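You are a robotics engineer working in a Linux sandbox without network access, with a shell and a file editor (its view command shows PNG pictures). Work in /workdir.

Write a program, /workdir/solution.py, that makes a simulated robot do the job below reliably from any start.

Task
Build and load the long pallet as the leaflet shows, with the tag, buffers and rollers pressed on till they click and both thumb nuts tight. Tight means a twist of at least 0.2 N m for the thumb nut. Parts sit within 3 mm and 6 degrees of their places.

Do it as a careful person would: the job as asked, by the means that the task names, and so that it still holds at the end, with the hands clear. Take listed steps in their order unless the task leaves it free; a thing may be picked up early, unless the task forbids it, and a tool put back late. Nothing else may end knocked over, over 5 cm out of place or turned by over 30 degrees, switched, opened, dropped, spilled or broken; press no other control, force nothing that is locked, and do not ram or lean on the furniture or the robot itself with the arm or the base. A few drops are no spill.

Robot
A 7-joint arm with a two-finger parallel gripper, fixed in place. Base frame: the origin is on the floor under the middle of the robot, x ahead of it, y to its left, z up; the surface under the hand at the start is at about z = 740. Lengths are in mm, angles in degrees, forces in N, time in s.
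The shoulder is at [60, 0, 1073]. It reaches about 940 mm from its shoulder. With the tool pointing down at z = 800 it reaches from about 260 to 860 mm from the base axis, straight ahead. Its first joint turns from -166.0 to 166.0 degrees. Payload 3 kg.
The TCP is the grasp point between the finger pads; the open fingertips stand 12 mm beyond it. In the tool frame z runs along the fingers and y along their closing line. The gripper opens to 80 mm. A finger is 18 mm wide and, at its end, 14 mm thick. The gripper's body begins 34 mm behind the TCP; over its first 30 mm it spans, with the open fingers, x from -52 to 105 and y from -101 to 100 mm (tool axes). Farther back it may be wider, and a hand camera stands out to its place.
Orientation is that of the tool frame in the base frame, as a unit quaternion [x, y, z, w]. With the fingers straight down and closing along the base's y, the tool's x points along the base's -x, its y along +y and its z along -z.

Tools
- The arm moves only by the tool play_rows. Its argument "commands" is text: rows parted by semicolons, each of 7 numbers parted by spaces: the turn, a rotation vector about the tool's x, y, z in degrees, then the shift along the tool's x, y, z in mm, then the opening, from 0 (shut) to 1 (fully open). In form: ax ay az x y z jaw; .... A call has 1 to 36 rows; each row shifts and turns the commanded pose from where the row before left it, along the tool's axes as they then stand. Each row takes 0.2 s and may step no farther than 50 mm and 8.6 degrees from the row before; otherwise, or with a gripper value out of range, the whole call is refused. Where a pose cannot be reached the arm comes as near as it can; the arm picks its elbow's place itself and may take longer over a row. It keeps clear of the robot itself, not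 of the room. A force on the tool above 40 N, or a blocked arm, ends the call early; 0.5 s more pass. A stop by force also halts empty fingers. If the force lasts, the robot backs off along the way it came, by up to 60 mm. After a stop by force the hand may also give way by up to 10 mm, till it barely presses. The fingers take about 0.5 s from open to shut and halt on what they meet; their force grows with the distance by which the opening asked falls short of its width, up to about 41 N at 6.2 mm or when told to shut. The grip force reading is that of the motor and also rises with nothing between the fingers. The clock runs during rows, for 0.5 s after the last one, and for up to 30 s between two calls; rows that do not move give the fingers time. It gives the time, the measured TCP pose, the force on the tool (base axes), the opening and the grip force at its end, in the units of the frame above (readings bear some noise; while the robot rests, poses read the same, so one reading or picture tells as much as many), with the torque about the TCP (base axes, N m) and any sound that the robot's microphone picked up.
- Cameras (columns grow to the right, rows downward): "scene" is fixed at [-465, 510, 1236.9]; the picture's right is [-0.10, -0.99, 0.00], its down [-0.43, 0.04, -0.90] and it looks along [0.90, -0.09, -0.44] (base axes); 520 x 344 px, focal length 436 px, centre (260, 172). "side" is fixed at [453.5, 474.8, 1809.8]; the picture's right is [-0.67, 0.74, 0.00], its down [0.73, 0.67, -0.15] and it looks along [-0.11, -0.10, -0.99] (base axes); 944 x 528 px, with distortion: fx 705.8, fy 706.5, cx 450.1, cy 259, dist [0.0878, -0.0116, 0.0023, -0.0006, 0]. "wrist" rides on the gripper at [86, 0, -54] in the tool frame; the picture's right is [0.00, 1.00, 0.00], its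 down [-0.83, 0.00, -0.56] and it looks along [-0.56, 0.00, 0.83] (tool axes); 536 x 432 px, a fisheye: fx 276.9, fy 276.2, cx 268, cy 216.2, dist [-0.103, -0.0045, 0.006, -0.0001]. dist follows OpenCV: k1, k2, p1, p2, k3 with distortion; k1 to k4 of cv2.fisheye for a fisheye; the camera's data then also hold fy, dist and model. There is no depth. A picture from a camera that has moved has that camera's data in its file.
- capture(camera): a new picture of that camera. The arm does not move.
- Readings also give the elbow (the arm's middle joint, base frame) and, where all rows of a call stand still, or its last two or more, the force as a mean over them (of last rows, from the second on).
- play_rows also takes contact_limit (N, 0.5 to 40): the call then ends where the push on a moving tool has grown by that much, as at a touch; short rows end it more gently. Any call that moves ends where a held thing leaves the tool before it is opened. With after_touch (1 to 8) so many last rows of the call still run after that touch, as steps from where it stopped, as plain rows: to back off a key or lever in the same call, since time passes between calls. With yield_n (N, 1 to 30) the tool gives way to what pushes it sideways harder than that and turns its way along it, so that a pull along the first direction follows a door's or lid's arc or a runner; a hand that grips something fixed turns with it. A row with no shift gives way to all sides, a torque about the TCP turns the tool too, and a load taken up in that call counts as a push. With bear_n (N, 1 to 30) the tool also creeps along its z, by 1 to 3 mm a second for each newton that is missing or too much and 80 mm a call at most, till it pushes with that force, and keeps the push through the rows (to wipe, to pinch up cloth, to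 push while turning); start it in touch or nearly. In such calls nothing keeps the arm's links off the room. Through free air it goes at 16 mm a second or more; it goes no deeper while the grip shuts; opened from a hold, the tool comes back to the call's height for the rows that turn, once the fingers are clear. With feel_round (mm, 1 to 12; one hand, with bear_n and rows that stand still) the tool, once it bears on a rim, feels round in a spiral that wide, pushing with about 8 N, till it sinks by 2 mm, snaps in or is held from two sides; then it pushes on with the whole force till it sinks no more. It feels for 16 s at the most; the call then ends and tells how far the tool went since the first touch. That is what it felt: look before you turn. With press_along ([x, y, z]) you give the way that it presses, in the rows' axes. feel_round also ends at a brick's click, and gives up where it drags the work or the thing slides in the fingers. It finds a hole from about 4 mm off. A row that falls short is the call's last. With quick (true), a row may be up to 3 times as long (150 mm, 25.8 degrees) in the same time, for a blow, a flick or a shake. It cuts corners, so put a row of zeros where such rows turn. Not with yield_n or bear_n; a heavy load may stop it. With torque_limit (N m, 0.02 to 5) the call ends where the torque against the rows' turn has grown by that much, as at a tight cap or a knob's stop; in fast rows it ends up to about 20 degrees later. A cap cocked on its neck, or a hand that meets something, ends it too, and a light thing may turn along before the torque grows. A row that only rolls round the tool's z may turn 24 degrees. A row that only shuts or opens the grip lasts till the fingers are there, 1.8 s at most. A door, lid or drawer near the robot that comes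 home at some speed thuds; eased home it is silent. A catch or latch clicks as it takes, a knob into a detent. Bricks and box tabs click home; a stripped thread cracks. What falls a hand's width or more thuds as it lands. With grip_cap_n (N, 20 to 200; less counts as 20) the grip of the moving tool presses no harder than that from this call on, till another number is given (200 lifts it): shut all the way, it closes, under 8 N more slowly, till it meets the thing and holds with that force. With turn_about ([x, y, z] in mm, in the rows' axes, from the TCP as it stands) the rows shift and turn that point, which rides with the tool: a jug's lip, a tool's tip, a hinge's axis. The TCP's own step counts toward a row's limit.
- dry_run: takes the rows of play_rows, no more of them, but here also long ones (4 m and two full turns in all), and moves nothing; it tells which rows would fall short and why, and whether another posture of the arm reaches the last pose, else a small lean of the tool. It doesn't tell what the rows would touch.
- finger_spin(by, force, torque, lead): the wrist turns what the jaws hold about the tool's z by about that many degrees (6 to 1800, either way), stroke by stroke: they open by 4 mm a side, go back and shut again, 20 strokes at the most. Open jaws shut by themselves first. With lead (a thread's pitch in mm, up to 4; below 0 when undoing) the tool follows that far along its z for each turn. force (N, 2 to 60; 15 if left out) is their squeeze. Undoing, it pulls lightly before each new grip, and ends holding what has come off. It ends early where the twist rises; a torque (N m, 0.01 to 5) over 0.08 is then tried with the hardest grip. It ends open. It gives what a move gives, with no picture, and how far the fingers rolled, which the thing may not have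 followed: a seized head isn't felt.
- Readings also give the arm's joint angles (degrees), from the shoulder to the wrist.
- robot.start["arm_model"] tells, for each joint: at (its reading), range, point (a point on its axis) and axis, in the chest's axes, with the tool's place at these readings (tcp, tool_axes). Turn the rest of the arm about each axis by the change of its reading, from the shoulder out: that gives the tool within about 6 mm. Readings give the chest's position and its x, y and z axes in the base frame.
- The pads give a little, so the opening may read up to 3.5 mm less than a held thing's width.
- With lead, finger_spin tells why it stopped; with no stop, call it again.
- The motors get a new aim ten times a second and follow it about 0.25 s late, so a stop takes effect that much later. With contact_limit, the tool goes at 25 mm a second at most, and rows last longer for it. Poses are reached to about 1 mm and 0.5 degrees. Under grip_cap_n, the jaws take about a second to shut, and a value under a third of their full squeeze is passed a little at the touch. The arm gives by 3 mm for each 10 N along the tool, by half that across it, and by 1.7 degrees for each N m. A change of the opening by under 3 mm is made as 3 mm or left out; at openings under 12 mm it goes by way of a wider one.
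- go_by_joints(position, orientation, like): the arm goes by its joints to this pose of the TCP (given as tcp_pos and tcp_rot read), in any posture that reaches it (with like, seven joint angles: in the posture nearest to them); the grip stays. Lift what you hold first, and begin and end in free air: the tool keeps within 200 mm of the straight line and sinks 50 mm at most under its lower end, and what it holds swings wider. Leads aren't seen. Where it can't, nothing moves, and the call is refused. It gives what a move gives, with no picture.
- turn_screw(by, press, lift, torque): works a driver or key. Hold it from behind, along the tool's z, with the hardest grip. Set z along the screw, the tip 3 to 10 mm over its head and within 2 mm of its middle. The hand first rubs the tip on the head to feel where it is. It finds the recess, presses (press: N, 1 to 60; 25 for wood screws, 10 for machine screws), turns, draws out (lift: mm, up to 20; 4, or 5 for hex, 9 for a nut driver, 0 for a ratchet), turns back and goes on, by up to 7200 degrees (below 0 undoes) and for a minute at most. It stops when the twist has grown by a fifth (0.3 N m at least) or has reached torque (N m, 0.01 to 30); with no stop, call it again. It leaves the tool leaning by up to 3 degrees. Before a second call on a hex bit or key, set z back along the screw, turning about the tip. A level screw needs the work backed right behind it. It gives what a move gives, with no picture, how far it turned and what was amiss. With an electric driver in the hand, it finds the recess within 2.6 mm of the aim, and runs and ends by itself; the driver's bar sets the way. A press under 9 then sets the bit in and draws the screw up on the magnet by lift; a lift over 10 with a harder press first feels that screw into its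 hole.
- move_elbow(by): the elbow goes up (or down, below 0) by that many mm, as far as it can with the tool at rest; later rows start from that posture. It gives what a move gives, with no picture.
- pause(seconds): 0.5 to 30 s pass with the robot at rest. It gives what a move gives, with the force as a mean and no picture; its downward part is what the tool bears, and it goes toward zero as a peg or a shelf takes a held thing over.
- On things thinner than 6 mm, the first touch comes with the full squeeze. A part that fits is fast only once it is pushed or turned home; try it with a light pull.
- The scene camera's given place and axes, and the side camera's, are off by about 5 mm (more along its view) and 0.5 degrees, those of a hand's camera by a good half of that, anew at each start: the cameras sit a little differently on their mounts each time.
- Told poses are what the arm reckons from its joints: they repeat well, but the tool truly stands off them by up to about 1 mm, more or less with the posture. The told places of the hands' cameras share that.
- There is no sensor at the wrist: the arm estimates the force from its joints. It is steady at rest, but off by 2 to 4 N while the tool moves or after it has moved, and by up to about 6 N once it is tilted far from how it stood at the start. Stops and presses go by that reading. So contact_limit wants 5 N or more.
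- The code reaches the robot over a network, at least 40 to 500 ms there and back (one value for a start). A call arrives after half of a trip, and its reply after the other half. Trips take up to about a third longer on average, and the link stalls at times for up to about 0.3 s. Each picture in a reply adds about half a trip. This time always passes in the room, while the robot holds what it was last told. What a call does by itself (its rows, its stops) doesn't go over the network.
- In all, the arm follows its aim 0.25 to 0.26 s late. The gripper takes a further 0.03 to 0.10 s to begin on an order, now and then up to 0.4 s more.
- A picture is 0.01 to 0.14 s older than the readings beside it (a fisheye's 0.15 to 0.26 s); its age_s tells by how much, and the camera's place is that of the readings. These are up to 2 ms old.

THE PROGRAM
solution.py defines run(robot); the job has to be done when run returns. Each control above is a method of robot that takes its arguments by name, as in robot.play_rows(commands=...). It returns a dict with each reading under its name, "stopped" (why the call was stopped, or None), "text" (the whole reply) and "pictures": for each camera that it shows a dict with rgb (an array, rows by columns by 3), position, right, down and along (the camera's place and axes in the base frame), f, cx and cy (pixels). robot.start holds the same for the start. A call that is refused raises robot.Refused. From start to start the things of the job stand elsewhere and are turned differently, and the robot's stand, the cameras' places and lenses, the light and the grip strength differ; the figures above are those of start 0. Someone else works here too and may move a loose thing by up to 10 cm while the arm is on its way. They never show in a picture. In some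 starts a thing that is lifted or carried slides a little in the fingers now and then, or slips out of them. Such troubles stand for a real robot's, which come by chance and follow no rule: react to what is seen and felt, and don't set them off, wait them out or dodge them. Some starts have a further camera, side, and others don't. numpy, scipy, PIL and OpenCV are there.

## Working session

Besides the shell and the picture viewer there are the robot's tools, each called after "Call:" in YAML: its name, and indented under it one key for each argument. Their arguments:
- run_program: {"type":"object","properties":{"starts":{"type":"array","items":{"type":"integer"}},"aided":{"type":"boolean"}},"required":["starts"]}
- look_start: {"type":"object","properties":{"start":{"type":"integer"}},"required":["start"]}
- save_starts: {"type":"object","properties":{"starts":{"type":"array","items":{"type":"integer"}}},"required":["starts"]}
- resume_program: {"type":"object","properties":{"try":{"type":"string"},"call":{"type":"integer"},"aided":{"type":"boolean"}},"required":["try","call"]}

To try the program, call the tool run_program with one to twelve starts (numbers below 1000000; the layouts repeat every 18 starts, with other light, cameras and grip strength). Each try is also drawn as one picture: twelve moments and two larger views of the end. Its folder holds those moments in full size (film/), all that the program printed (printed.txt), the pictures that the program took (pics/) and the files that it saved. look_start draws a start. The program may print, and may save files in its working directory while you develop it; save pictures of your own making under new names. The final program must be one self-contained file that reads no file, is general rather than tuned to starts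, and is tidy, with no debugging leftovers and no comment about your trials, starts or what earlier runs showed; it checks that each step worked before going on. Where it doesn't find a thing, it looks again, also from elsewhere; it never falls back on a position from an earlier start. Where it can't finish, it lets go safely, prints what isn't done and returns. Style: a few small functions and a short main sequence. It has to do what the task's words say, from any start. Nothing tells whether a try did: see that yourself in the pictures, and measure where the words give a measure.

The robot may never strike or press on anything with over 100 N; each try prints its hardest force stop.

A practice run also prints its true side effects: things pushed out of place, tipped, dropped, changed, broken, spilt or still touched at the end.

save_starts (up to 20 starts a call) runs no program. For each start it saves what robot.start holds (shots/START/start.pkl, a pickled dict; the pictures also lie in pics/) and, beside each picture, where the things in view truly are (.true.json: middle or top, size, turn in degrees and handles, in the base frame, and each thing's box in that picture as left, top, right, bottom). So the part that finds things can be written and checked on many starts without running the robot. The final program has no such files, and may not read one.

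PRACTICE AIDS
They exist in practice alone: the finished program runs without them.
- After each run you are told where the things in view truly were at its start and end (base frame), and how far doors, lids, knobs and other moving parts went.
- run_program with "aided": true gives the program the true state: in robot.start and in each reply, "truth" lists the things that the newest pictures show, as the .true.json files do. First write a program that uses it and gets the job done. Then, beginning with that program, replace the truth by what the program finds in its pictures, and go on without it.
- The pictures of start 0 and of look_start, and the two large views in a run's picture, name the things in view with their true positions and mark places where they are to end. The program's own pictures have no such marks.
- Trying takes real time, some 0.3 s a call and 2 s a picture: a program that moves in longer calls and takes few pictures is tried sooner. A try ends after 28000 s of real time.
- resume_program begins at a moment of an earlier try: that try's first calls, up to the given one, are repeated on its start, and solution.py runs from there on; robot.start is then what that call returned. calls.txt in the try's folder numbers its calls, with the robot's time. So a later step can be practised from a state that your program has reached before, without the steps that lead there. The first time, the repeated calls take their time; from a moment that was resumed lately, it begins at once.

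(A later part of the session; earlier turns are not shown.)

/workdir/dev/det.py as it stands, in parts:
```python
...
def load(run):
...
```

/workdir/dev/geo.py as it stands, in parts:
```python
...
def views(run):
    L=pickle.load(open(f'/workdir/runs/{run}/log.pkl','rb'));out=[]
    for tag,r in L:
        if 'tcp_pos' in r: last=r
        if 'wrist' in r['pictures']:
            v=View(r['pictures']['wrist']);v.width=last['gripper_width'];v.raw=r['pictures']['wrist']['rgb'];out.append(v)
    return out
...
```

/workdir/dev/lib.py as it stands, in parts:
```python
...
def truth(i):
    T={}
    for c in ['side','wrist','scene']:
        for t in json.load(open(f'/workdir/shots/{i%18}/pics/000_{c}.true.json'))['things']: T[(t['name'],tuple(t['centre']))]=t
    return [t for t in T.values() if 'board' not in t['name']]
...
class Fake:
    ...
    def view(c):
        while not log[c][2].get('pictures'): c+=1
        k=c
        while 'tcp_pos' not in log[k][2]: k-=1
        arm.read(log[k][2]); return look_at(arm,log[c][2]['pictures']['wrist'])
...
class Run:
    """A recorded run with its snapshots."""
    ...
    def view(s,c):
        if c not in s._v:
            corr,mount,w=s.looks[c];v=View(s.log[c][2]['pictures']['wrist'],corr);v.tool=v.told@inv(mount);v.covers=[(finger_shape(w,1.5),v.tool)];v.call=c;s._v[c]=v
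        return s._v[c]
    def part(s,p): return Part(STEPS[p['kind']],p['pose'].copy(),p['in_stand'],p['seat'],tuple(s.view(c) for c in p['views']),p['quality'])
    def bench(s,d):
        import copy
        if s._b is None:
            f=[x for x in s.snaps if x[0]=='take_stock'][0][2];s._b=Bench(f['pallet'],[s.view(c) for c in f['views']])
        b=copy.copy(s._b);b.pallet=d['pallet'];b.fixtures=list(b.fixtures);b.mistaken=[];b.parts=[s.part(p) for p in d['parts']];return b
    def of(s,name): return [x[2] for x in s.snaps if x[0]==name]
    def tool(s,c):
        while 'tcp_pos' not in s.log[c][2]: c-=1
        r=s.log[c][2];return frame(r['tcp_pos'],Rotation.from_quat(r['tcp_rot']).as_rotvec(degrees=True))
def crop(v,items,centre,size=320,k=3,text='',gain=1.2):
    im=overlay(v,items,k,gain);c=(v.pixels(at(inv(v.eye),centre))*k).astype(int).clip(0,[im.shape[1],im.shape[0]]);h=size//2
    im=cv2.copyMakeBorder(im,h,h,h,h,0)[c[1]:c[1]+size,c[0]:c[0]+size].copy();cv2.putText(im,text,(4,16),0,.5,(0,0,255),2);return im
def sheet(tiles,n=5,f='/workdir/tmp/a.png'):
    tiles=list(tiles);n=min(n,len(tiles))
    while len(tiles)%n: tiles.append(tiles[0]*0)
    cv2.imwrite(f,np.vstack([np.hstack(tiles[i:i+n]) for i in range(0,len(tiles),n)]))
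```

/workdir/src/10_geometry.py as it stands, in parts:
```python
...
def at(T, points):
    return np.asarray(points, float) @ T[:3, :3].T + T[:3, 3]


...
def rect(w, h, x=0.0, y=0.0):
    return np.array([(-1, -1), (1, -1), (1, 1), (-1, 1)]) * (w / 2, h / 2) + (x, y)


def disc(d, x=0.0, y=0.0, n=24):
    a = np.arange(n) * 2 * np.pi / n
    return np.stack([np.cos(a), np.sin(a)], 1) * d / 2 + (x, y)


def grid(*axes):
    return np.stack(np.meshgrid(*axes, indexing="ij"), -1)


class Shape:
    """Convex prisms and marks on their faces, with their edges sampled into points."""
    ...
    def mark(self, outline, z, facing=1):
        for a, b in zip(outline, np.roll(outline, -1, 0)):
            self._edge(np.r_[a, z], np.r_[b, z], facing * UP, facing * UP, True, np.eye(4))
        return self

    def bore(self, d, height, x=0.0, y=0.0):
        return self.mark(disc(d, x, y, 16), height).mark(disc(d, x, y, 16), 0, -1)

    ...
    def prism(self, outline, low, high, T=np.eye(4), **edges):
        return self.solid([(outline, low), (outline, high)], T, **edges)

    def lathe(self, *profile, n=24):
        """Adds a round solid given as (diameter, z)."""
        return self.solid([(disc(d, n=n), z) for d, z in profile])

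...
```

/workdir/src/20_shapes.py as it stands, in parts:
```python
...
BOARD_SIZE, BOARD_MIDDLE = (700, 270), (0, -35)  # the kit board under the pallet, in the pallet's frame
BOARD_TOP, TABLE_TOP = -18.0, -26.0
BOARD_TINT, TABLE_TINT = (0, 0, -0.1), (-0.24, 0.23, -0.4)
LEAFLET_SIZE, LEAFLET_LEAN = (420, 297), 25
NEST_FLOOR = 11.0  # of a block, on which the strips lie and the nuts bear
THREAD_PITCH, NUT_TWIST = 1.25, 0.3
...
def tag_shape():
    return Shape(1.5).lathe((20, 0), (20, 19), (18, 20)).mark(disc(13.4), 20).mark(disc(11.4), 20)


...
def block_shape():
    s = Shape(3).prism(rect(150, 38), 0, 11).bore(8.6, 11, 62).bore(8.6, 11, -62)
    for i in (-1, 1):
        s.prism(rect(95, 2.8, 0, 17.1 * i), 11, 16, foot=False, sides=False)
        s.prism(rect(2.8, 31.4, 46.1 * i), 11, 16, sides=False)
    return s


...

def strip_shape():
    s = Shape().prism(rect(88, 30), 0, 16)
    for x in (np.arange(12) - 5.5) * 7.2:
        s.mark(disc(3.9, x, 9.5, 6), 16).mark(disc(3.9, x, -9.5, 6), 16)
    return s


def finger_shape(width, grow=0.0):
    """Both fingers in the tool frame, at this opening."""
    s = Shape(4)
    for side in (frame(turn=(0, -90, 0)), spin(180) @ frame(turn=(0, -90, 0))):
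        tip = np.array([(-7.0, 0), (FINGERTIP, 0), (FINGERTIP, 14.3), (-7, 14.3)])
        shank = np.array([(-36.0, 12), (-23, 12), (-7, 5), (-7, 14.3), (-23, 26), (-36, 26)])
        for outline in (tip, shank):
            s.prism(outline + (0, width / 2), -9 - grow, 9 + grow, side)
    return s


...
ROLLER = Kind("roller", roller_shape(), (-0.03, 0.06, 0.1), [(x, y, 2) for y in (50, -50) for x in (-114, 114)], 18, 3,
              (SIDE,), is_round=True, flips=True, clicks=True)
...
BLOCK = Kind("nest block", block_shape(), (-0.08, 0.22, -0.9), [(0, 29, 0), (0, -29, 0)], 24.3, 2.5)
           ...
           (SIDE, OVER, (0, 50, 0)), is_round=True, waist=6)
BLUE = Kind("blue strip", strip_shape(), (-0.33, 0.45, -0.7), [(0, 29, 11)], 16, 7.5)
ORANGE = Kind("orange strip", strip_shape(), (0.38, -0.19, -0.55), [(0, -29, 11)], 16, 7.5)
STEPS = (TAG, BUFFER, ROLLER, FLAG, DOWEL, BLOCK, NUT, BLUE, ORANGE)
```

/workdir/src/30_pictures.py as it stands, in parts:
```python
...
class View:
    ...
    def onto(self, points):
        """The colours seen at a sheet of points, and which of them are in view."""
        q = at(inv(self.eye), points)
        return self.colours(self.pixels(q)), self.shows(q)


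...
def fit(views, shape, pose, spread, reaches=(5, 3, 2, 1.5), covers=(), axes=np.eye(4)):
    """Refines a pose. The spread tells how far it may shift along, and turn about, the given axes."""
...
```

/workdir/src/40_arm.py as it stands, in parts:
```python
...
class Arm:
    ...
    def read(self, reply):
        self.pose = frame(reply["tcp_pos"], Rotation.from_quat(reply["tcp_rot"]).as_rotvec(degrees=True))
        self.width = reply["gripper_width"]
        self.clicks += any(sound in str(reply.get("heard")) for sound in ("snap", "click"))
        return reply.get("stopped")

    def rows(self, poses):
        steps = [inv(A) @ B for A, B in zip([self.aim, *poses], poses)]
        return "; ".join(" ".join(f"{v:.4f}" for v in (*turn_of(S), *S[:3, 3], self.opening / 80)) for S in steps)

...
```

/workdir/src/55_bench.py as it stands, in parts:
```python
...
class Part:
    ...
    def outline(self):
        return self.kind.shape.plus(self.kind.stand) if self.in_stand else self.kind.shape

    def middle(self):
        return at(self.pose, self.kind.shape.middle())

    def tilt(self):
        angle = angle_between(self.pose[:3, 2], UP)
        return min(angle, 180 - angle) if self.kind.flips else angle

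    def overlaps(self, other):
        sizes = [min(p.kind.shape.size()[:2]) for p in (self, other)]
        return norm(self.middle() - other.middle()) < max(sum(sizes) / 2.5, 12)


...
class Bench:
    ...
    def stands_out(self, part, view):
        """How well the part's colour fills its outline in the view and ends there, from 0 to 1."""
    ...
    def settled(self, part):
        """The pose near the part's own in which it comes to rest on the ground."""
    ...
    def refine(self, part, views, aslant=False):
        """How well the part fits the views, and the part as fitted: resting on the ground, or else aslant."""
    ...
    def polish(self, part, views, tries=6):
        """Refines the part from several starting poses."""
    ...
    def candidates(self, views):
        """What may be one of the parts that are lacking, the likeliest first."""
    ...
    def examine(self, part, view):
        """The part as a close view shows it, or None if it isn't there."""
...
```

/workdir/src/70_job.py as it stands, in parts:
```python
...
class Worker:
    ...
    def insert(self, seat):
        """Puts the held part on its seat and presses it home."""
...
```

View /workdir/tmp/a.png

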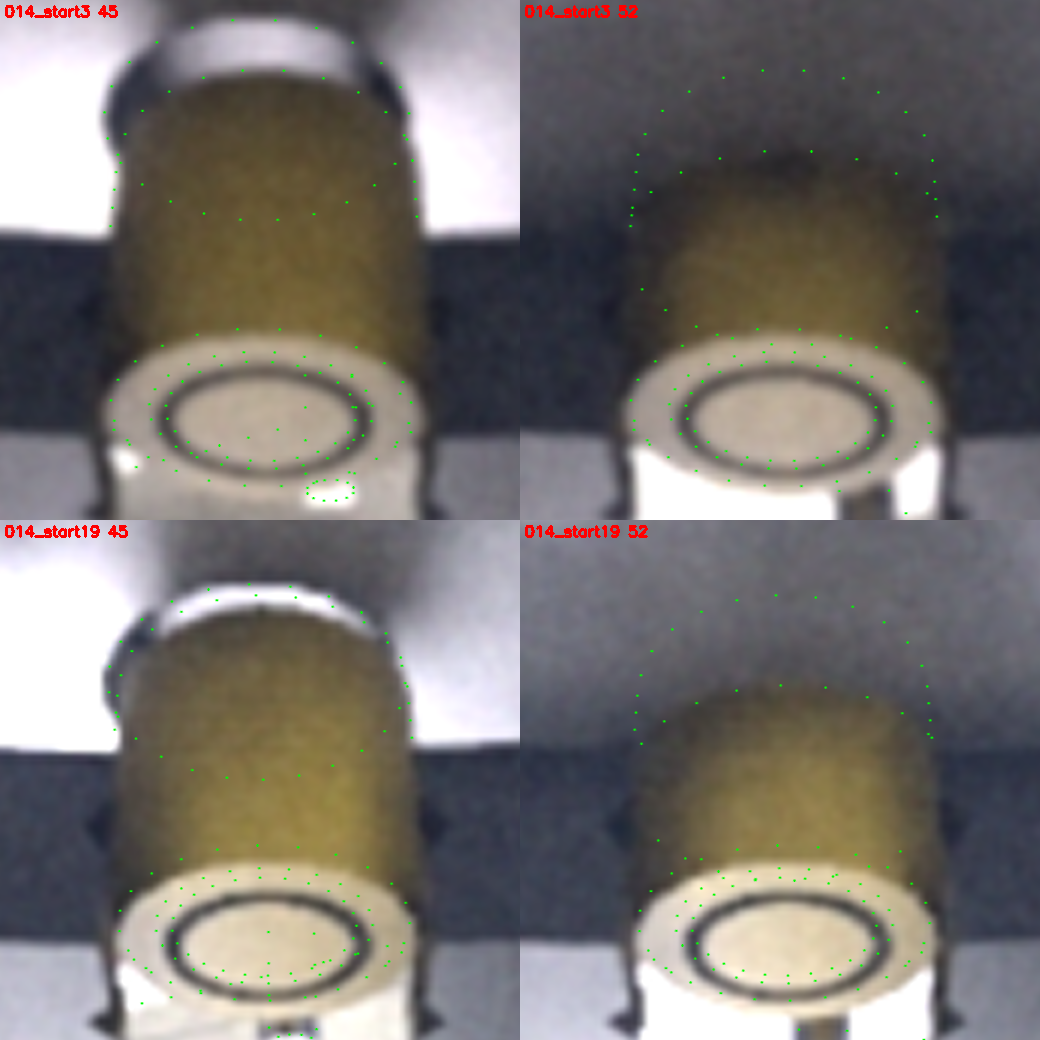

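```bash
cd /workdir && python3 - <<'E'
import sys; sys.path.insert(0,'dev')
from lib import *
T=[]
for name,st in (('012_start3',3),('012_start22',22)):
    R=Run(name)
    for d in R.of('examine'):
        p=R.part(d['part'])
        if 'strip' in p.kind.name:
            v=R.view(d['view']);b=R.bench(d)
            print(name,d['view'],p.kind.name,at(inv(b.pallet),p.middle()),p.tilt())
            T.append(crop(v,[],p.middle(),520,2,'%s %d'%(name,d['view']),1.2))
    d=R.of('sight')[-1];c=d['after']+1
    while R.log[c][0]!='capture': c+=1
    v=R.view(c);T.append(crop(v,[],at(v.tool,(10,0,5)),520,2,'%s %d'%(name,c),1.2))
sheet(T,3)
E
python3 -c "
import json
for t in json.load(open('/workdir/shots/3/pics/000_side.true.json'))['things']: print({k:v for k,v in t.items() if k in ('name','size','tilt')})" | sort -u
```

```text
012_start3 378 blue strip [-315.54 -170.82  -13.9 ] 16.93861359097547
012_start3 489 orange strip [-249.54  -74.51  -10.  ] 0.014177812282917713
012_start22 631 blue strip [-150.41 -173.18  -10.51] 10.344045491224593
012_start22 664 blue strip [-118.91 -118.37  -10.  ] 0.009502422387084805
012_start22 687 orange strip [-249.95  -73.44   -9.98] 0.025604994136157563
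{'name': 'corner roller', 'size': [22.0, 22.0, 14.0], 'tilt': 0}
{'name': 'data tag', 'size': [20.0, 20.0, 21.0], 'tilt': 0}
{'name': 'dowel pin', 'size': [8.0, 8.0, 34.0], 'tilt': 0}
{'name': 'end buffer', 'size': [16.0, 36.0, 18.0], 'tilt': 0}
{'name': 'nest block', 'size': [150.0, 38.0, 16.0], 'tilt': 0}
{'name': 'sensor flag', 'size': [19.0, 5.0, 40.0], 'tilt': 0}
{'name': 'terminal strip', 'size': [88.0, 30.0, 16.0], 'tilt': 0}
{'name': 'thumb nut', 'size': [26.0, 26.0, 16.0], 'tilt': 0}
```

View /workdir/tmp/a.png

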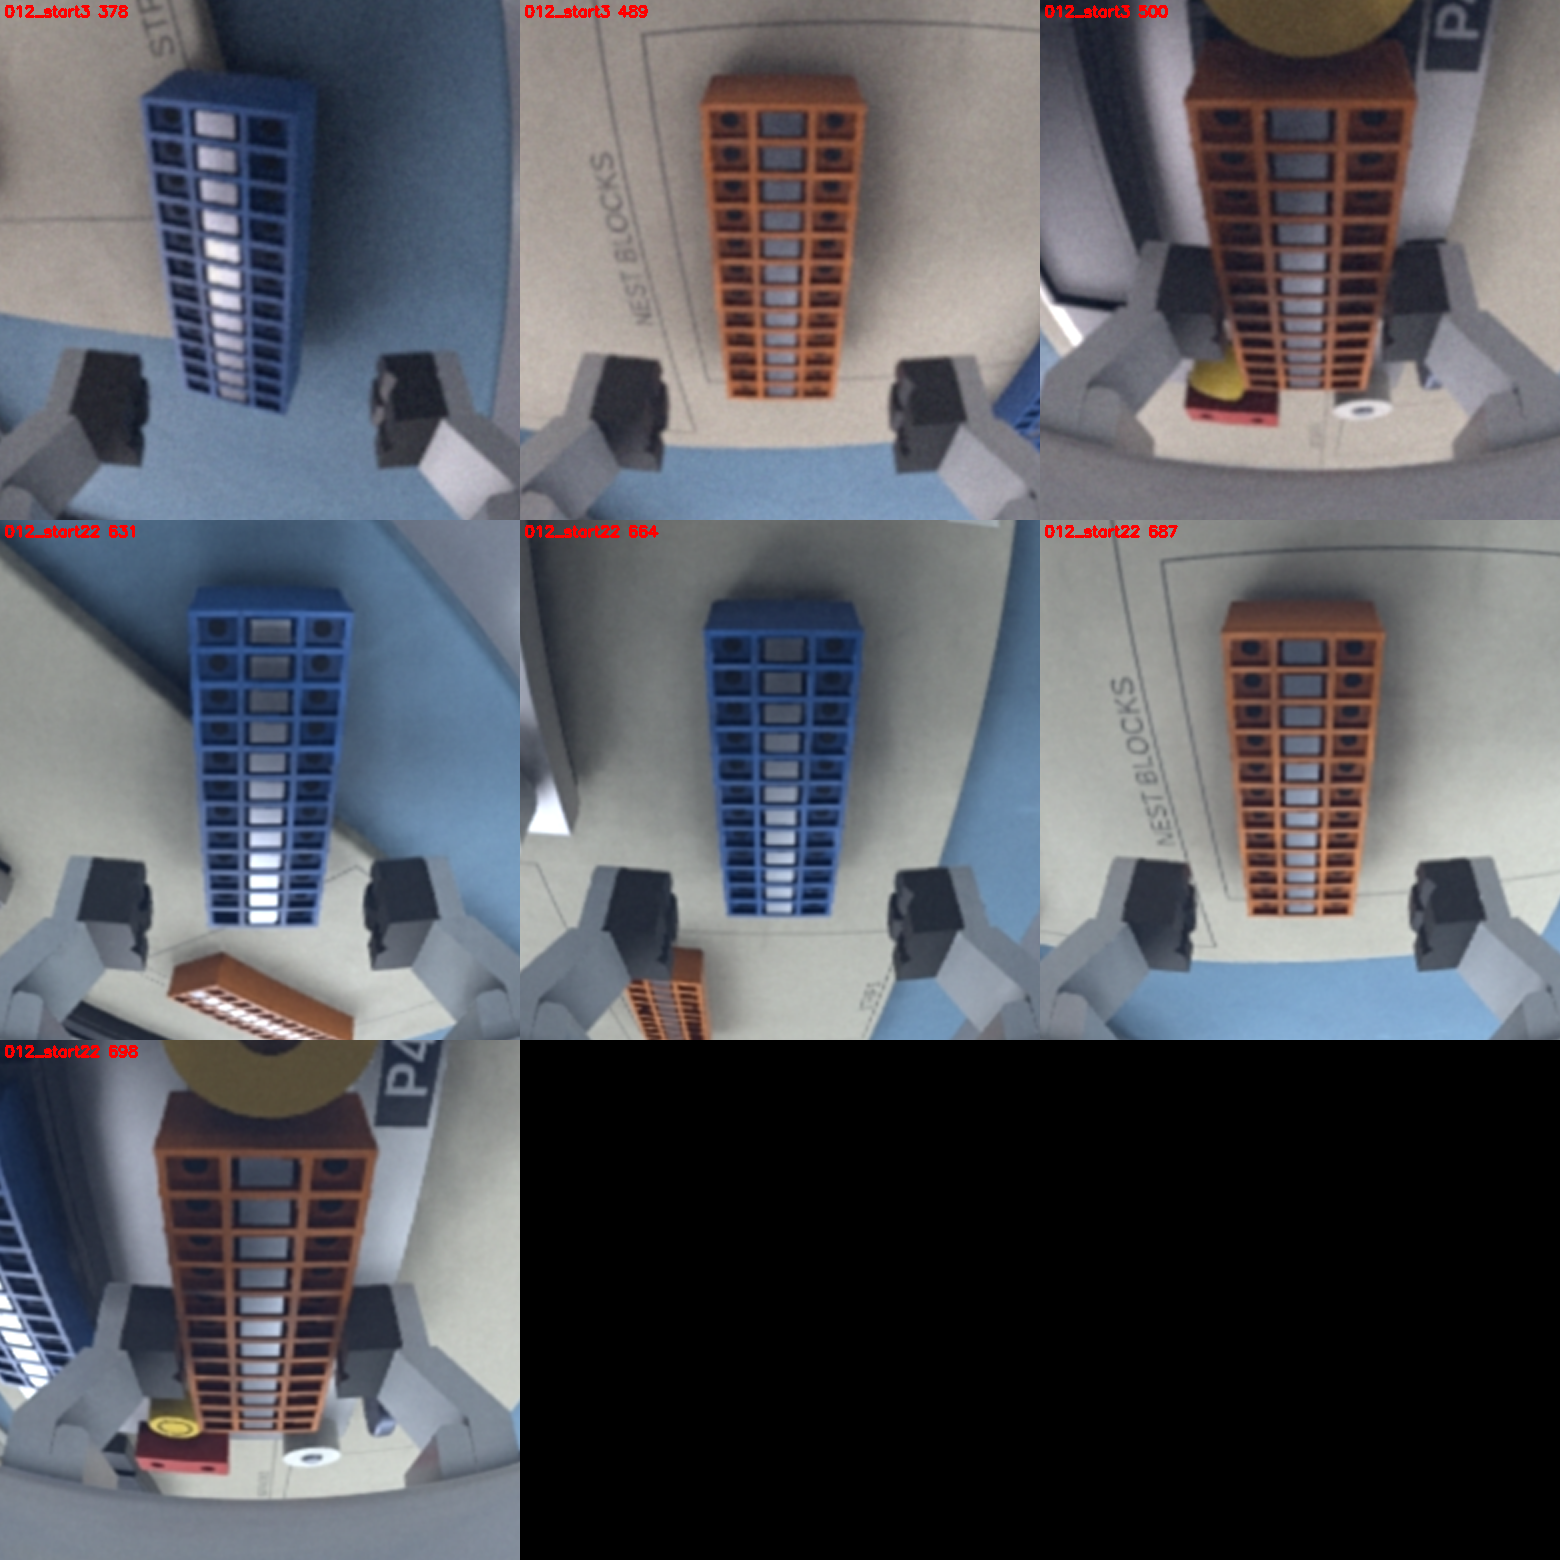

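```bash
cd /workdir && python3 - <<'E'
import sys; sys.path.insert(0,'dev')
from lib import *
from scipy.signal import find_peaks
box=Shape().prism(rect(88,30),0,16)
for name,calls in (('012_start3',(489,)),('012_start22',(664,687))):
    R=Run(name)
    for d in R.of('examine'):
        if d['view'] in calls:
            p=R.part(d['part']);v=R.view(d['view']);b=R.bench(d)
            pose,q=fit([v,*p.views],box,b.settled(p),(5,5,.02,.02,.02,3),(7,5,3,2,1.5,1.5))
            xs=np.arange(-46,46,.1);ys=np.arange(-17,17,.1)
            im,_=v.onto(at(pose,grid(xs,ys,[16])[:,:,0]));c=2 if 'blue' in p.kind.name else 0
            g=im[...,c]-(im[...,2-c])*.8
            px=g[:,(np.abs(ys)>7)&(np.abs(ys)<13)].mean(1);py=g[np.abs(xs)<40].mean(0)
            def walls(s,pr):
                k,_=find_peaks(pr,prominence=np.ptp(pr)*.15);from scipy.signal import peak_widths
                w=peak_widths(pr,k);return s[0]+.1*(w[2]+w[3])/2,w[0]*.1
            print(name,d['view'],'q %.2f'%q,'moved',at(inv(p.pose),pose[:3,3]));print(*walls(xs,px));print(*walls(ys,py))
# tag
def tagm(h,dt,r1,r2,ch): return Shape(1.5).lathe((20,0),(20,h-ch),(dt,h)).mark(disc(r1),h).mark(disc(r2),h)
data=[]
for name in ('014_start3','014_start19','012_start3','012_start22'):
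    R=Run(name);d=R.of('examine')[0];p=R.part(d['part']);S=R.of('sight')[0];c=S['after']+1
    while R.log[c][0]!='capture': c+=1
    data.append((R.view(d['view']),p,R.view(c),S['held']))
for m in [(20,18,13.4,11.4,1),(20.5,18,13.4,11.4,1),(20.5,19,13.4,11.4,.5),(21,18,13.4,11.4,1),(21,19,13.4,11.4,.5),(20.6,18,13,11,.6),(20.6,19,13,11,.6),(21,18,13,11,1),(21,18,12.6,11,1),(21,18,13,11,1.5),(21.4,18,13,11,1.5)]:
    s=tagm(*m);o=[]
    for v,p,v2,held in data:
        P,q=fit([v],s,p.pose,(4,4,.02,.02,.02,.02),(5,3,2,1.5))
        P2,q2=fit([v2],s,v2.tool@held,(3,.5,3,.5,3,.5),(4,3,2,1.5,1.5),axes=v2.tool)
        o.append([q,*(P-p.pose)[:2,3],q2,*(at(inv(v2.tool),P2[:3,3])-held[:3,3])[[0,2]]])
    print(m,np.mean(o,0))
E
```

```text
012_start3 489 q 0.62 moved [-0.59 -0.06  0.  ]
[-44.36 -37.67 -30.06 -22.72 -15.29  -7.96  -0.55   6.86  14.15  21.44  28.6   35.9   43.45] [2.09 3.48 3.18 3.41 2.77 2.54 2.45 2.11 2.11 2.09 2.01 2.07 1.62]
[-13.6   -5.74   5.8   14.1 ] [3.26 2.32 2.43 2.34]
012_start22 664 q 0.59 moved [-0.59  0.26  0.  ]
[-43.45 -36.84 -29.48 -22.36 -15.19  -7.74  -0.47   6.79  14.06  21.38  28.63  35.88  43.11] [2.58 3.55 3.03 2.47 2.7  2.56 2.1  2.12 1.91 1.82 1.78 1.73 1.67]
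[-13.72  -5.58   6.01  13.89] [2.06 1.94 3.66 1.93]
012_start22 687 q 0.55 moved [-1.09  0.12  0.  ]
[-44.33 -37.42 -30.17 -22.46 -15.27  -7.75  -0.55   6.74  10.52  14.18  21.47  24.57  28.8   35.99  43.41] [1.97 3.77 3.54 2.99 2.46 2.39 2.   2.19 1.36 2.19 1.81 1.29 1.95 1.77 1.36]
[-13.82  -5.72   5.67  14.01] [2.84 2.11 2.28 2.23]
(20, 18, 13.4, 11.4, 1) [ 0.56  1.4   1.78  0.54  0.52 -0.93]
(20.5, 18, 13.4, 11.4, 1) [ 0.57  1.2   1.62  0.56  0.26 -0.82]
(20.5, 19, 13.4, 11.4, 0.5) [ 0.54  0.78  1.2   0.64 -0.24 -0.18]
(21, 18, 13.4, 11.4, 1) [ 0.54  0.85  1.21  0.56 -0.45  0.04]
(21, 19, 13.4, 11.4, 0.5) [ 0.52  0.34  0.72  0.66 -0.96  0.67]
(20.6, 18, 13, 11, 0.6) [ 0.64  1.14  1.54  0.67  0.19 -0.73]
(20.6, 19, 13, 11, 0.6) [ 0.59  1.12  1.55  0.75 -0.34 -0.05]
(21, 18, 13, 11, 1) [ 0.63  0.9   1.25  0.67 -0.45 -0.01]
(21, 18, 12.6, 11, 1) [ 0.62  0.85  1.2   0.68 -0.12 -0.38]
(21, 18, 13, 11, 1.5) [ 0.63  0.92  1.26  0.68 -0.43 -0.04]
(21.4, 18, 13, 11, 1.5) [ 0.61  0.63  0.95  0.67 -1.07  0.68]
```

```bash
cd /workdir && python3 - <<'E'
p='src/20_shapes.py';s=open(p).read()
a=s.index('def strip_shape');b=s.index('def finger_shape')
s=s[:a]+'''def strip_shape():
    return Shape().prism(rect(88, 30), 0, 16).mark(rect(85.6, 10.2), 16)


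'''+s[b:]
s=s.replace("lathe((20, 0), (20, 19), (18, 20)).mark(disc(13.4), 20).mark(disc(11.4), 20)","lathe((20, 0), (20, 20), (18.6, 20.7)).mark(disc(13), 20.7).mark(disc(11), 20.7)")
open(p,'w').write(s)
E
python3 - <<'E'
import sys; sys.path.insert(0,'/workdir/dev')
from lib import *
for name,st in (('012_start3',3),('012_start22',22)):
    R=Run(name);T=truth(st);print(name,R.of('examine')[0]['pallet'][:3,3]);rows=[]
    for d in R.of('examine'):
        p=R.part(d['part']);v=R.view(d['view']);b=R.bench(d)
        if p.tilt()>3 or not p.views: continue
        dd,t=min(((norm(p.middle()-t['centre']),t) for t in T if p.kind.name.split()[-1] in t['name']),key=lambda x:x[0])
        if dd>5: continue
        q,f=b.refine(p,[v]);ax=-v.tool[:3,0]*(1,1,0);ax/=norm(ax)
        P,q2=fit([v,*p.views],p.outline(),f.pose,(3,3,3,.02,.02,2),(3,2,1.5,1.5))
        e=(f.middle()-t['centre']);e2=at(P,p.kind.shape.middle())-t['centre']
        rows.append([e@ax,e@v.tool[:3,1],e2@ax,e2[2],(P-f.pose)[2,3]])
        print('  %-12s q %.2f'%(p.kind.name,q),np.array(rows[-1]))
    print(np.mean(rows,0),np.std(rows,0))
E
```

```text
012_start3 [339.02 537.37 765.4 ]
  tag          q 0.63 [1.71 0.78 0.43 0.98 1.23]
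  buffer       q 0.84 [ 0.47 -0.4  -0.7   0.47  1.06]
  buffer       q 0.86 [ 0.59  0.17 -0.34  0.39  0.99]
  roller       q 0.53 [ 0.21  0.17 -0.76  0.49  1.09]
  roller       q 0.50 [ 0.13 -0.05 -0.91  0.58  1.18]
  roller       q 0.56 [ 0.36  0.08 -1.2   0.95  1.55]
  roller       q 0.37 [ 0.79 -0.14 -0.04  0.3   0.9 ]
  flag         q 0.40 [-0.08  0.04 -0.54 -0.51  0.34]
  dowel        q 0.46 [1.36 0.18 0.05 0.93 1.52]
  dowel        q 0.55 [1.61 0.56 0.21 0.97 1.56]
  nest block   q 0.33 [0.4  0.04 0.15 0.5  1.09]
  nest block   q 0.33 [ 0.87 -0.34  0.    0.33  0.92]
  thumb nut    q 0.56 [1.3  0.09 0.45 0.51 1.11]
  thumb nut    q 0.63 [ 0.56  0.58 -0.19  0.41  1.01]
  orange strip q 0.62 [ 0.79  0.3   0.72 -0.47  0.12]
[ 0.74  0.14 -0.18  0.46  1.04] [0.52 0.31 0.53 0.44 0.38]
012_start22 [411.33 607.87 766.17]
  tag          q 0.67 [ 1.65 -1.1   1.19  0.81  0.29]
  buffer       q 0.85 [-0.93 -0.29 -1.9   0.97  0.8 ]
  buffer       q 0.88 [-0.25 -0.76 -0.34  0.45  0.25]
  roller       q 0.52 [ 0.81 -1.1   0.29  0.8   0.62]
  roller       q 0.49 [1.35 0.17 0.18 1.57 1.39]
  roller       q 0.47 [ 1.67 -0.4   0.87  1.06  0.89]
  roller       q 0.52 [ 0.93 -1.08  0.42  0.86  0.69]
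  flag         q 0.56 [-1.07 -0.7  -1.56  0.65  0.73]
  dowel        q 0.63 [-0.15 -0.52 -1.3   1.4   1.22]
  nest block   q 0.28 [-0.38 -1.65 -1.07  1.54  1.35]
  nest block   q 0.44 [-0.74  0.91 -1.11  1.59  1.42]
  nest block   q 0.23 [ 1.32  0.43 -1.54  2.07  1.9 ]
  nest block   q 0.23 [-1.07  0.21 -3.92  1.82  1.64]
  thumb nut    q 0.60 [ 2.09 -0.72  1.08  1.42  1.25]
  orange strip q 0.68 [-0.54 -1.41 -1.03  1.2   1.01]
[ 0.31 -0.53 -0.65  1.21  1.03] [1.09 0.69 1.32 0.45 0.46]
```

```bash
cd /workdir && sed -i 's/BOARD_TOP, TABLE_TOP = -18.0, -26.0/BOARD_TOP, TABLE_TOP = -17.2, -25.2/' src/20_shapes.py && python3 - <<'E'
import sys; sys.path.insert(0,'/workdir/dev')
from lib import *
def blk(top,rim,ow,ol,t,hx=62,d=8.6):
    s = Shape(3).prism(rect(150, 38), 0, top).bore(d, top, hx).bore(d, top, -hx)
    for i in (-1, 1):
        s.prism(rect(ol, t, 0, (ow-t)/2 * i), top, rim, foot=False, sides=False)
        s.prism(rect(t, ow-2*t, (ol-t)/2 * i), top, rim, sides=False)
    return s
D=[]
for name in ('012_start3','012_start22','014_start22','014_start32'):
    R=Run(name)
    for d in R.of('examine'):
        p=R.part(d['part'])
        if p.kind is BLOCK:
            b=R.bench(d);v=R.view(d['view']);D.append((b,b.refine(p,[v])[1],v))
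print(len(D))
for m in [(11,16,37,95,2.8),(12,16,37,95,2.8),(12,16,38,95,3),(12,16,38,96,3.3),(10,16,37,95,2.8),(11,16,38,95,3.3),(11,16,36,94,2.4),(11,15,37,95,2.8),(12,17,37,95,2.8)]:
    s=blk(*m);print(m,np.mean([fit([v],s,p.pose,(3,3,.02,.02,.02,2),(3,2,1.5,1.5))[1] for b,p,v in D]).round(3),np.mean([[(lambda r:(r[1],(r[0]-p.pose)[2,3]))(fit([v],s,p.pose,(3,3,2,.02,.02,2),(3,2,1.5,1.5)))] for b,p,v in D],0))
print([round(b.stands_out(p,v),2) for b,p,v in D])
sheet([crop(v,[(BLOCK.shape,p.pose)],p.middle(),600,2,'',1.6) for b,p,v in (D[0],D[-2])],2)
E
```

```text
19
(11, 16, 37, 95, 2.8) 0.583 [[0.65 0.8 ]]
(12, 16, 37, 95, 2.8) 0.634 [[0.65 0.22]]
(12, 16, 38, 95, 3) 0.599 [[ 0.63 -0.23]]
(12, 16, 38, 96, 3.3) 0.596 [[ 0.62 -0.09]]
(10, 16, 37, 95, 2.8) 0.528 [[0.57 1.  ]]
(11, 16, 38, 95, 3.3) 0.546 [[0.58 0.68]]
(11, 16, 36, 94, 2.4) 0.481 [[0.58 1.09]]
(11, 15, 37, 95, 2.8) 0.489 [[0.61 1.13]]
(12, 17, 37, 95, 2.8) 0.591 [[ 0.62 -0.24]]
[np.float64(0.73), np.float64(0.71), np.float64(0.71), np.float64(0.8), np.float64(0.68), np.float64(0.7), np.float64(0.78), np.float64(0.63), np.float64(0.65), np.float64(0.74), np.float64(0.79), np.float64(0.78), np.float64(0.8), np.float64(0.82), np.float64(0.77), np.float64(0.78), np.float64(0.78), np.float64(0.78), np.float64(0.79)]
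```

View /workdir/tmp/a.png

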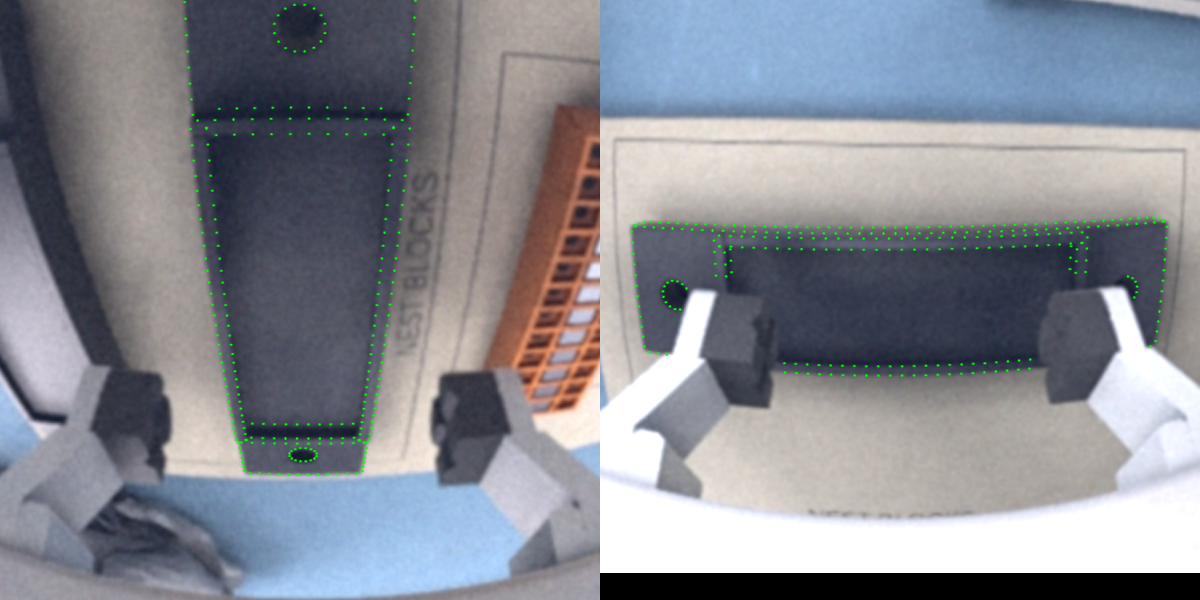

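```bash
cd /workdir && python3 - <<'E'
p='src/20_shapes.py';s=open(p).read()
s=s.replace('NEST_FLOOR = 11.0','NEST_FLOOR = 12.0')
s=s.replace("""prism(rect(150, 38), 0, 11).bore(8.6, 11, 62).bore(8.6, 11, -62)""","""prism(rect(150, 38), 0, NEST_FLOOR).bore(8.6, NEST_FLOOR, 62).bore(8.6, NEST_FLOOR, -62)""")
s=s.replace("17.1 * i), 11, 16","17.1 * i), NEST_FLOOR, 16").replace("46.1 * i), 11, 16","46.1 * i), NEST_FLOOR, 16")
s=s.replace("[(0, 29, 11)]","[(0, 29, NEST_FLOOR)]").replace("[(0, -29, 11)]","[(0, -29, NEST_FLOOR)]")
open(p,'w').write(s)
E
python3 - <<'E'
import sys; sys.path.insert(0,'/workdir/dev')
from lib import *
tiles=[]
for name,st in (('012_start3',3),('012_start22',22)):
    R=Run(name);T=truth(st);d=R.of('take_stock')[0];b=R.bench(d);V=[R.view(c) for c in d['views']]
    t0=time.time();C=b.candidates(V);print(name,time.time()-t0);seen=[]
    for q,p in C:
        if p.kind is ROLLER and not any(p.overlaps(o) for o in seen):
            seen.append(p)
            dd=min(norm(p.middle()-t['centre']) for t in T if 'roller' in t['name'])
            if q>.15:
                print('  %.2f'%q,at(inv(b.pallet),p.middle()),'tilt %d'%p.tilt(),'d %.0f'%dd,[round(b.stands_out(p,v),2) for v in p.views])
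                tiles.append(crop(p.views[0],[(p.kind.shape,p.pose)],p.middle(),200,4,'%.2f'%q))
    print([at(inv(b.pallet),t['centre']).round() for t in T if 'roller' in t['name']])
sheet(tiles,6)
E
```

```text
012_start3 11.840294599533081
  0.74 [ 145.19 -126.16  -10.2 ] tilt 0 d 1 [np.float64(0.82), np.float64(0.81)]
  0.71 [240.01  88.69 -10.2 ] tilt 0 d 1 [np.float64(0.86), np.float64(0.86)]
  0.65 [197.1   59.74 -10.2 ] tilt 0 d 1 [np.float64(0.81), np.float64(0.79)]
  0.55 [157.11 -23.23 -10.2 ] tilt 0 d 0 [np.float64(0.71), np.float64(0.69)]
  0.48 [  44.47 -162.29   -6.2 ] tilt 89 d 107 [np.float64(0.82), np.float64(0.79)]
  0.43 [  14.94 -163.01   -6.2 ] tilt 89 d 136 [np.float64(0.74), np.float64(0.75)]
  0.41 [ -37.8  -163.03   -6.2 ] tilt 89 d 187 [np.float64(0.74), np.float64(0.8)]
  0.38 [ -18.27 -163.11   -6.2 ] tilt 89 d 168 [np.float64(0.74), np.float64(0.76)]
  0.23 [-167.94  187.12  -14.2 ] tilt 89 d 386 [np.float64(0.72), np.float64(0.73)]
[array([157., -23., -10.]), array([240.,  89., -10.]), array([ 145., -126.,  -10.]), array([197.,  60., -10.])]
012_start22 11.837695121765137
  0.75 [205.16 -15.37 -10.2 ] tilt 0 d 2 [np.float64(0.77), np.float64(0.82)]
  0.70 [  51.77 -145.96  -10.2 ] tilt 0 d 2 [np.float64(0.7), np.float64(0.75)]
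  0.62 [198.11  43.97 -10.2 ] tilt 0 d 1 [np.float64(0.81), np.float64(0.81)]
  0.61 [ 155.91 -139.41  -10.2 ] tilt 0 d 2 [np.float64(0.81), np.float64(0.8)]
  0.52 [ -38.01 -162.53   -6.2 ] tilt 89 d 90 [np.float64(0.76), np.float64(0.8)]
  0.47 [   9.67 -162.97   -6.2 ] tilt 89 d 44 [np.float64(0.75), np.float64(0.76)]
  0.24 [-226.59  129.48  -18.2 ] tilt 0 d 391 [np.float64(0.65), np.float64(0.72)]
  0.18 [ 35.42 149.82 -18.2 ] tilt 0 d 194 [np.float64(0.78), np.float64(0.71)]
[array([197.,  44., -11.]), array([ 154., -140.,  -11.]), array([  51., -147.,  -11.]), array([204., -16., -11.])]
```

View /workdir/tmp/a.png

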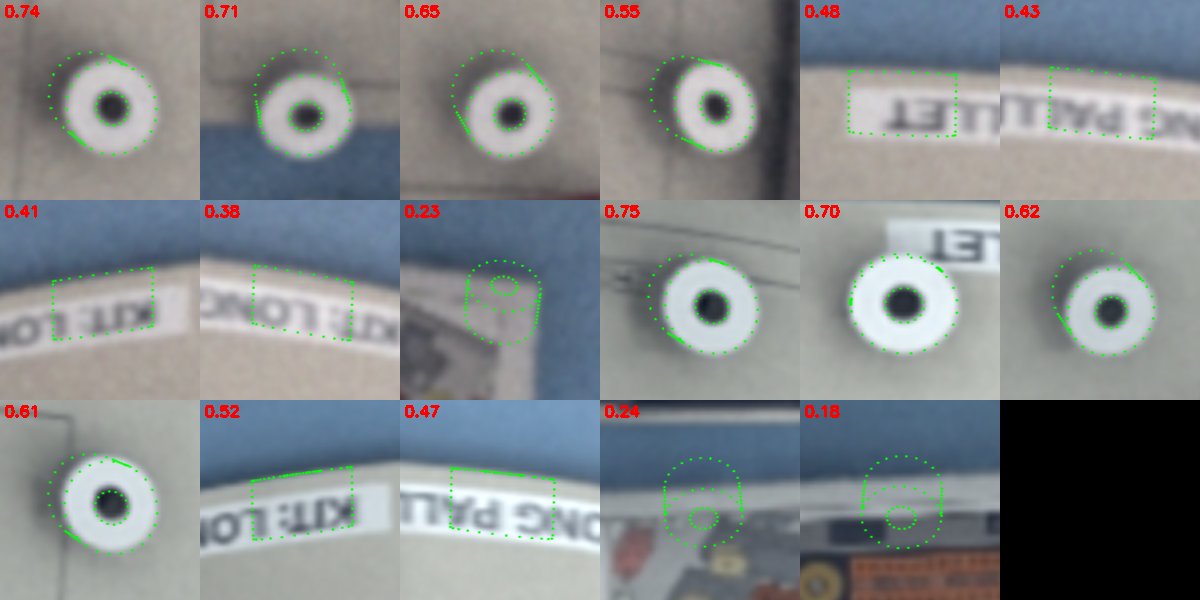

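```bash
cd /workdir && cat > dev/ex1.py <<'E'
import sys; sys.path.insert(0,'/workdir/dev')
from lib import *
tiles=[]
for name in sys.argv[2:]:
    R=Run(name)
    for d in R.of('examine'):
        p=R.part(d['part']);v=R.view(d['view']);b=R.bench(d)
        if sys.argv[1] not in p.kind.name: continue
        f=b.examine(p,v);q,g=b.polish(p,[v])
        print(name,d['view'],p.kind.name,at(inv(b.pallet),p.middle()),'tilt %d'%p.tilt(),'polish %.2f tilt %d'%(q,g.tilt()),'so %.2f'%b.stands_out(g,v),'->',None if f is None else ('%s tilt %d'%(f.middle()-p.middle(),f.tilt())))
        f=f or g;tiles.append(crop(v,[(f.outline(),f.pose)],f.middle(),400,2 if 'strip' in p.kind.name or 'block' in p.kind.name else 3,str(d['view'])))
sheet(tiles,3)
E
python3 dev/ex1.py strip 012_start3 012_start22
```

```text
012_start3 378 blue strip [-315.54 -170.82  -13.9 ] tilt 16 polish 0.22 tilt 16 so 0.59 -> [-0.89 -1.28  3.89] tilt 26
012_start3 489 orange strip [-249.54  -74.51  -10.  ] tilt 0 polish 0.58 tilt 0 so 0.99 -> [-0.29  0.21  0.8 ] tilt 0
012_start22 631 blue strip [-150.41 -173.18  -10.51] tilt 10 polish 0.41 tilt 9 so 0.79 -> [-2.5   0.19  0.24] tilt 9
012_start22 664 blue strip [-118.91 -118.37  -10.  ] tilt 0 polish 0.58 tilt 0 so 0.98 -> [-0.06  0.52  0.8 ] tilt 0
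012_start22 687 orange strip [-249.95  -73.44   -9.98] tilt 0 polish 0.64 tilt 0 so 1.00 -> [-0.46  0.63  0.8 ] tilt 0
```

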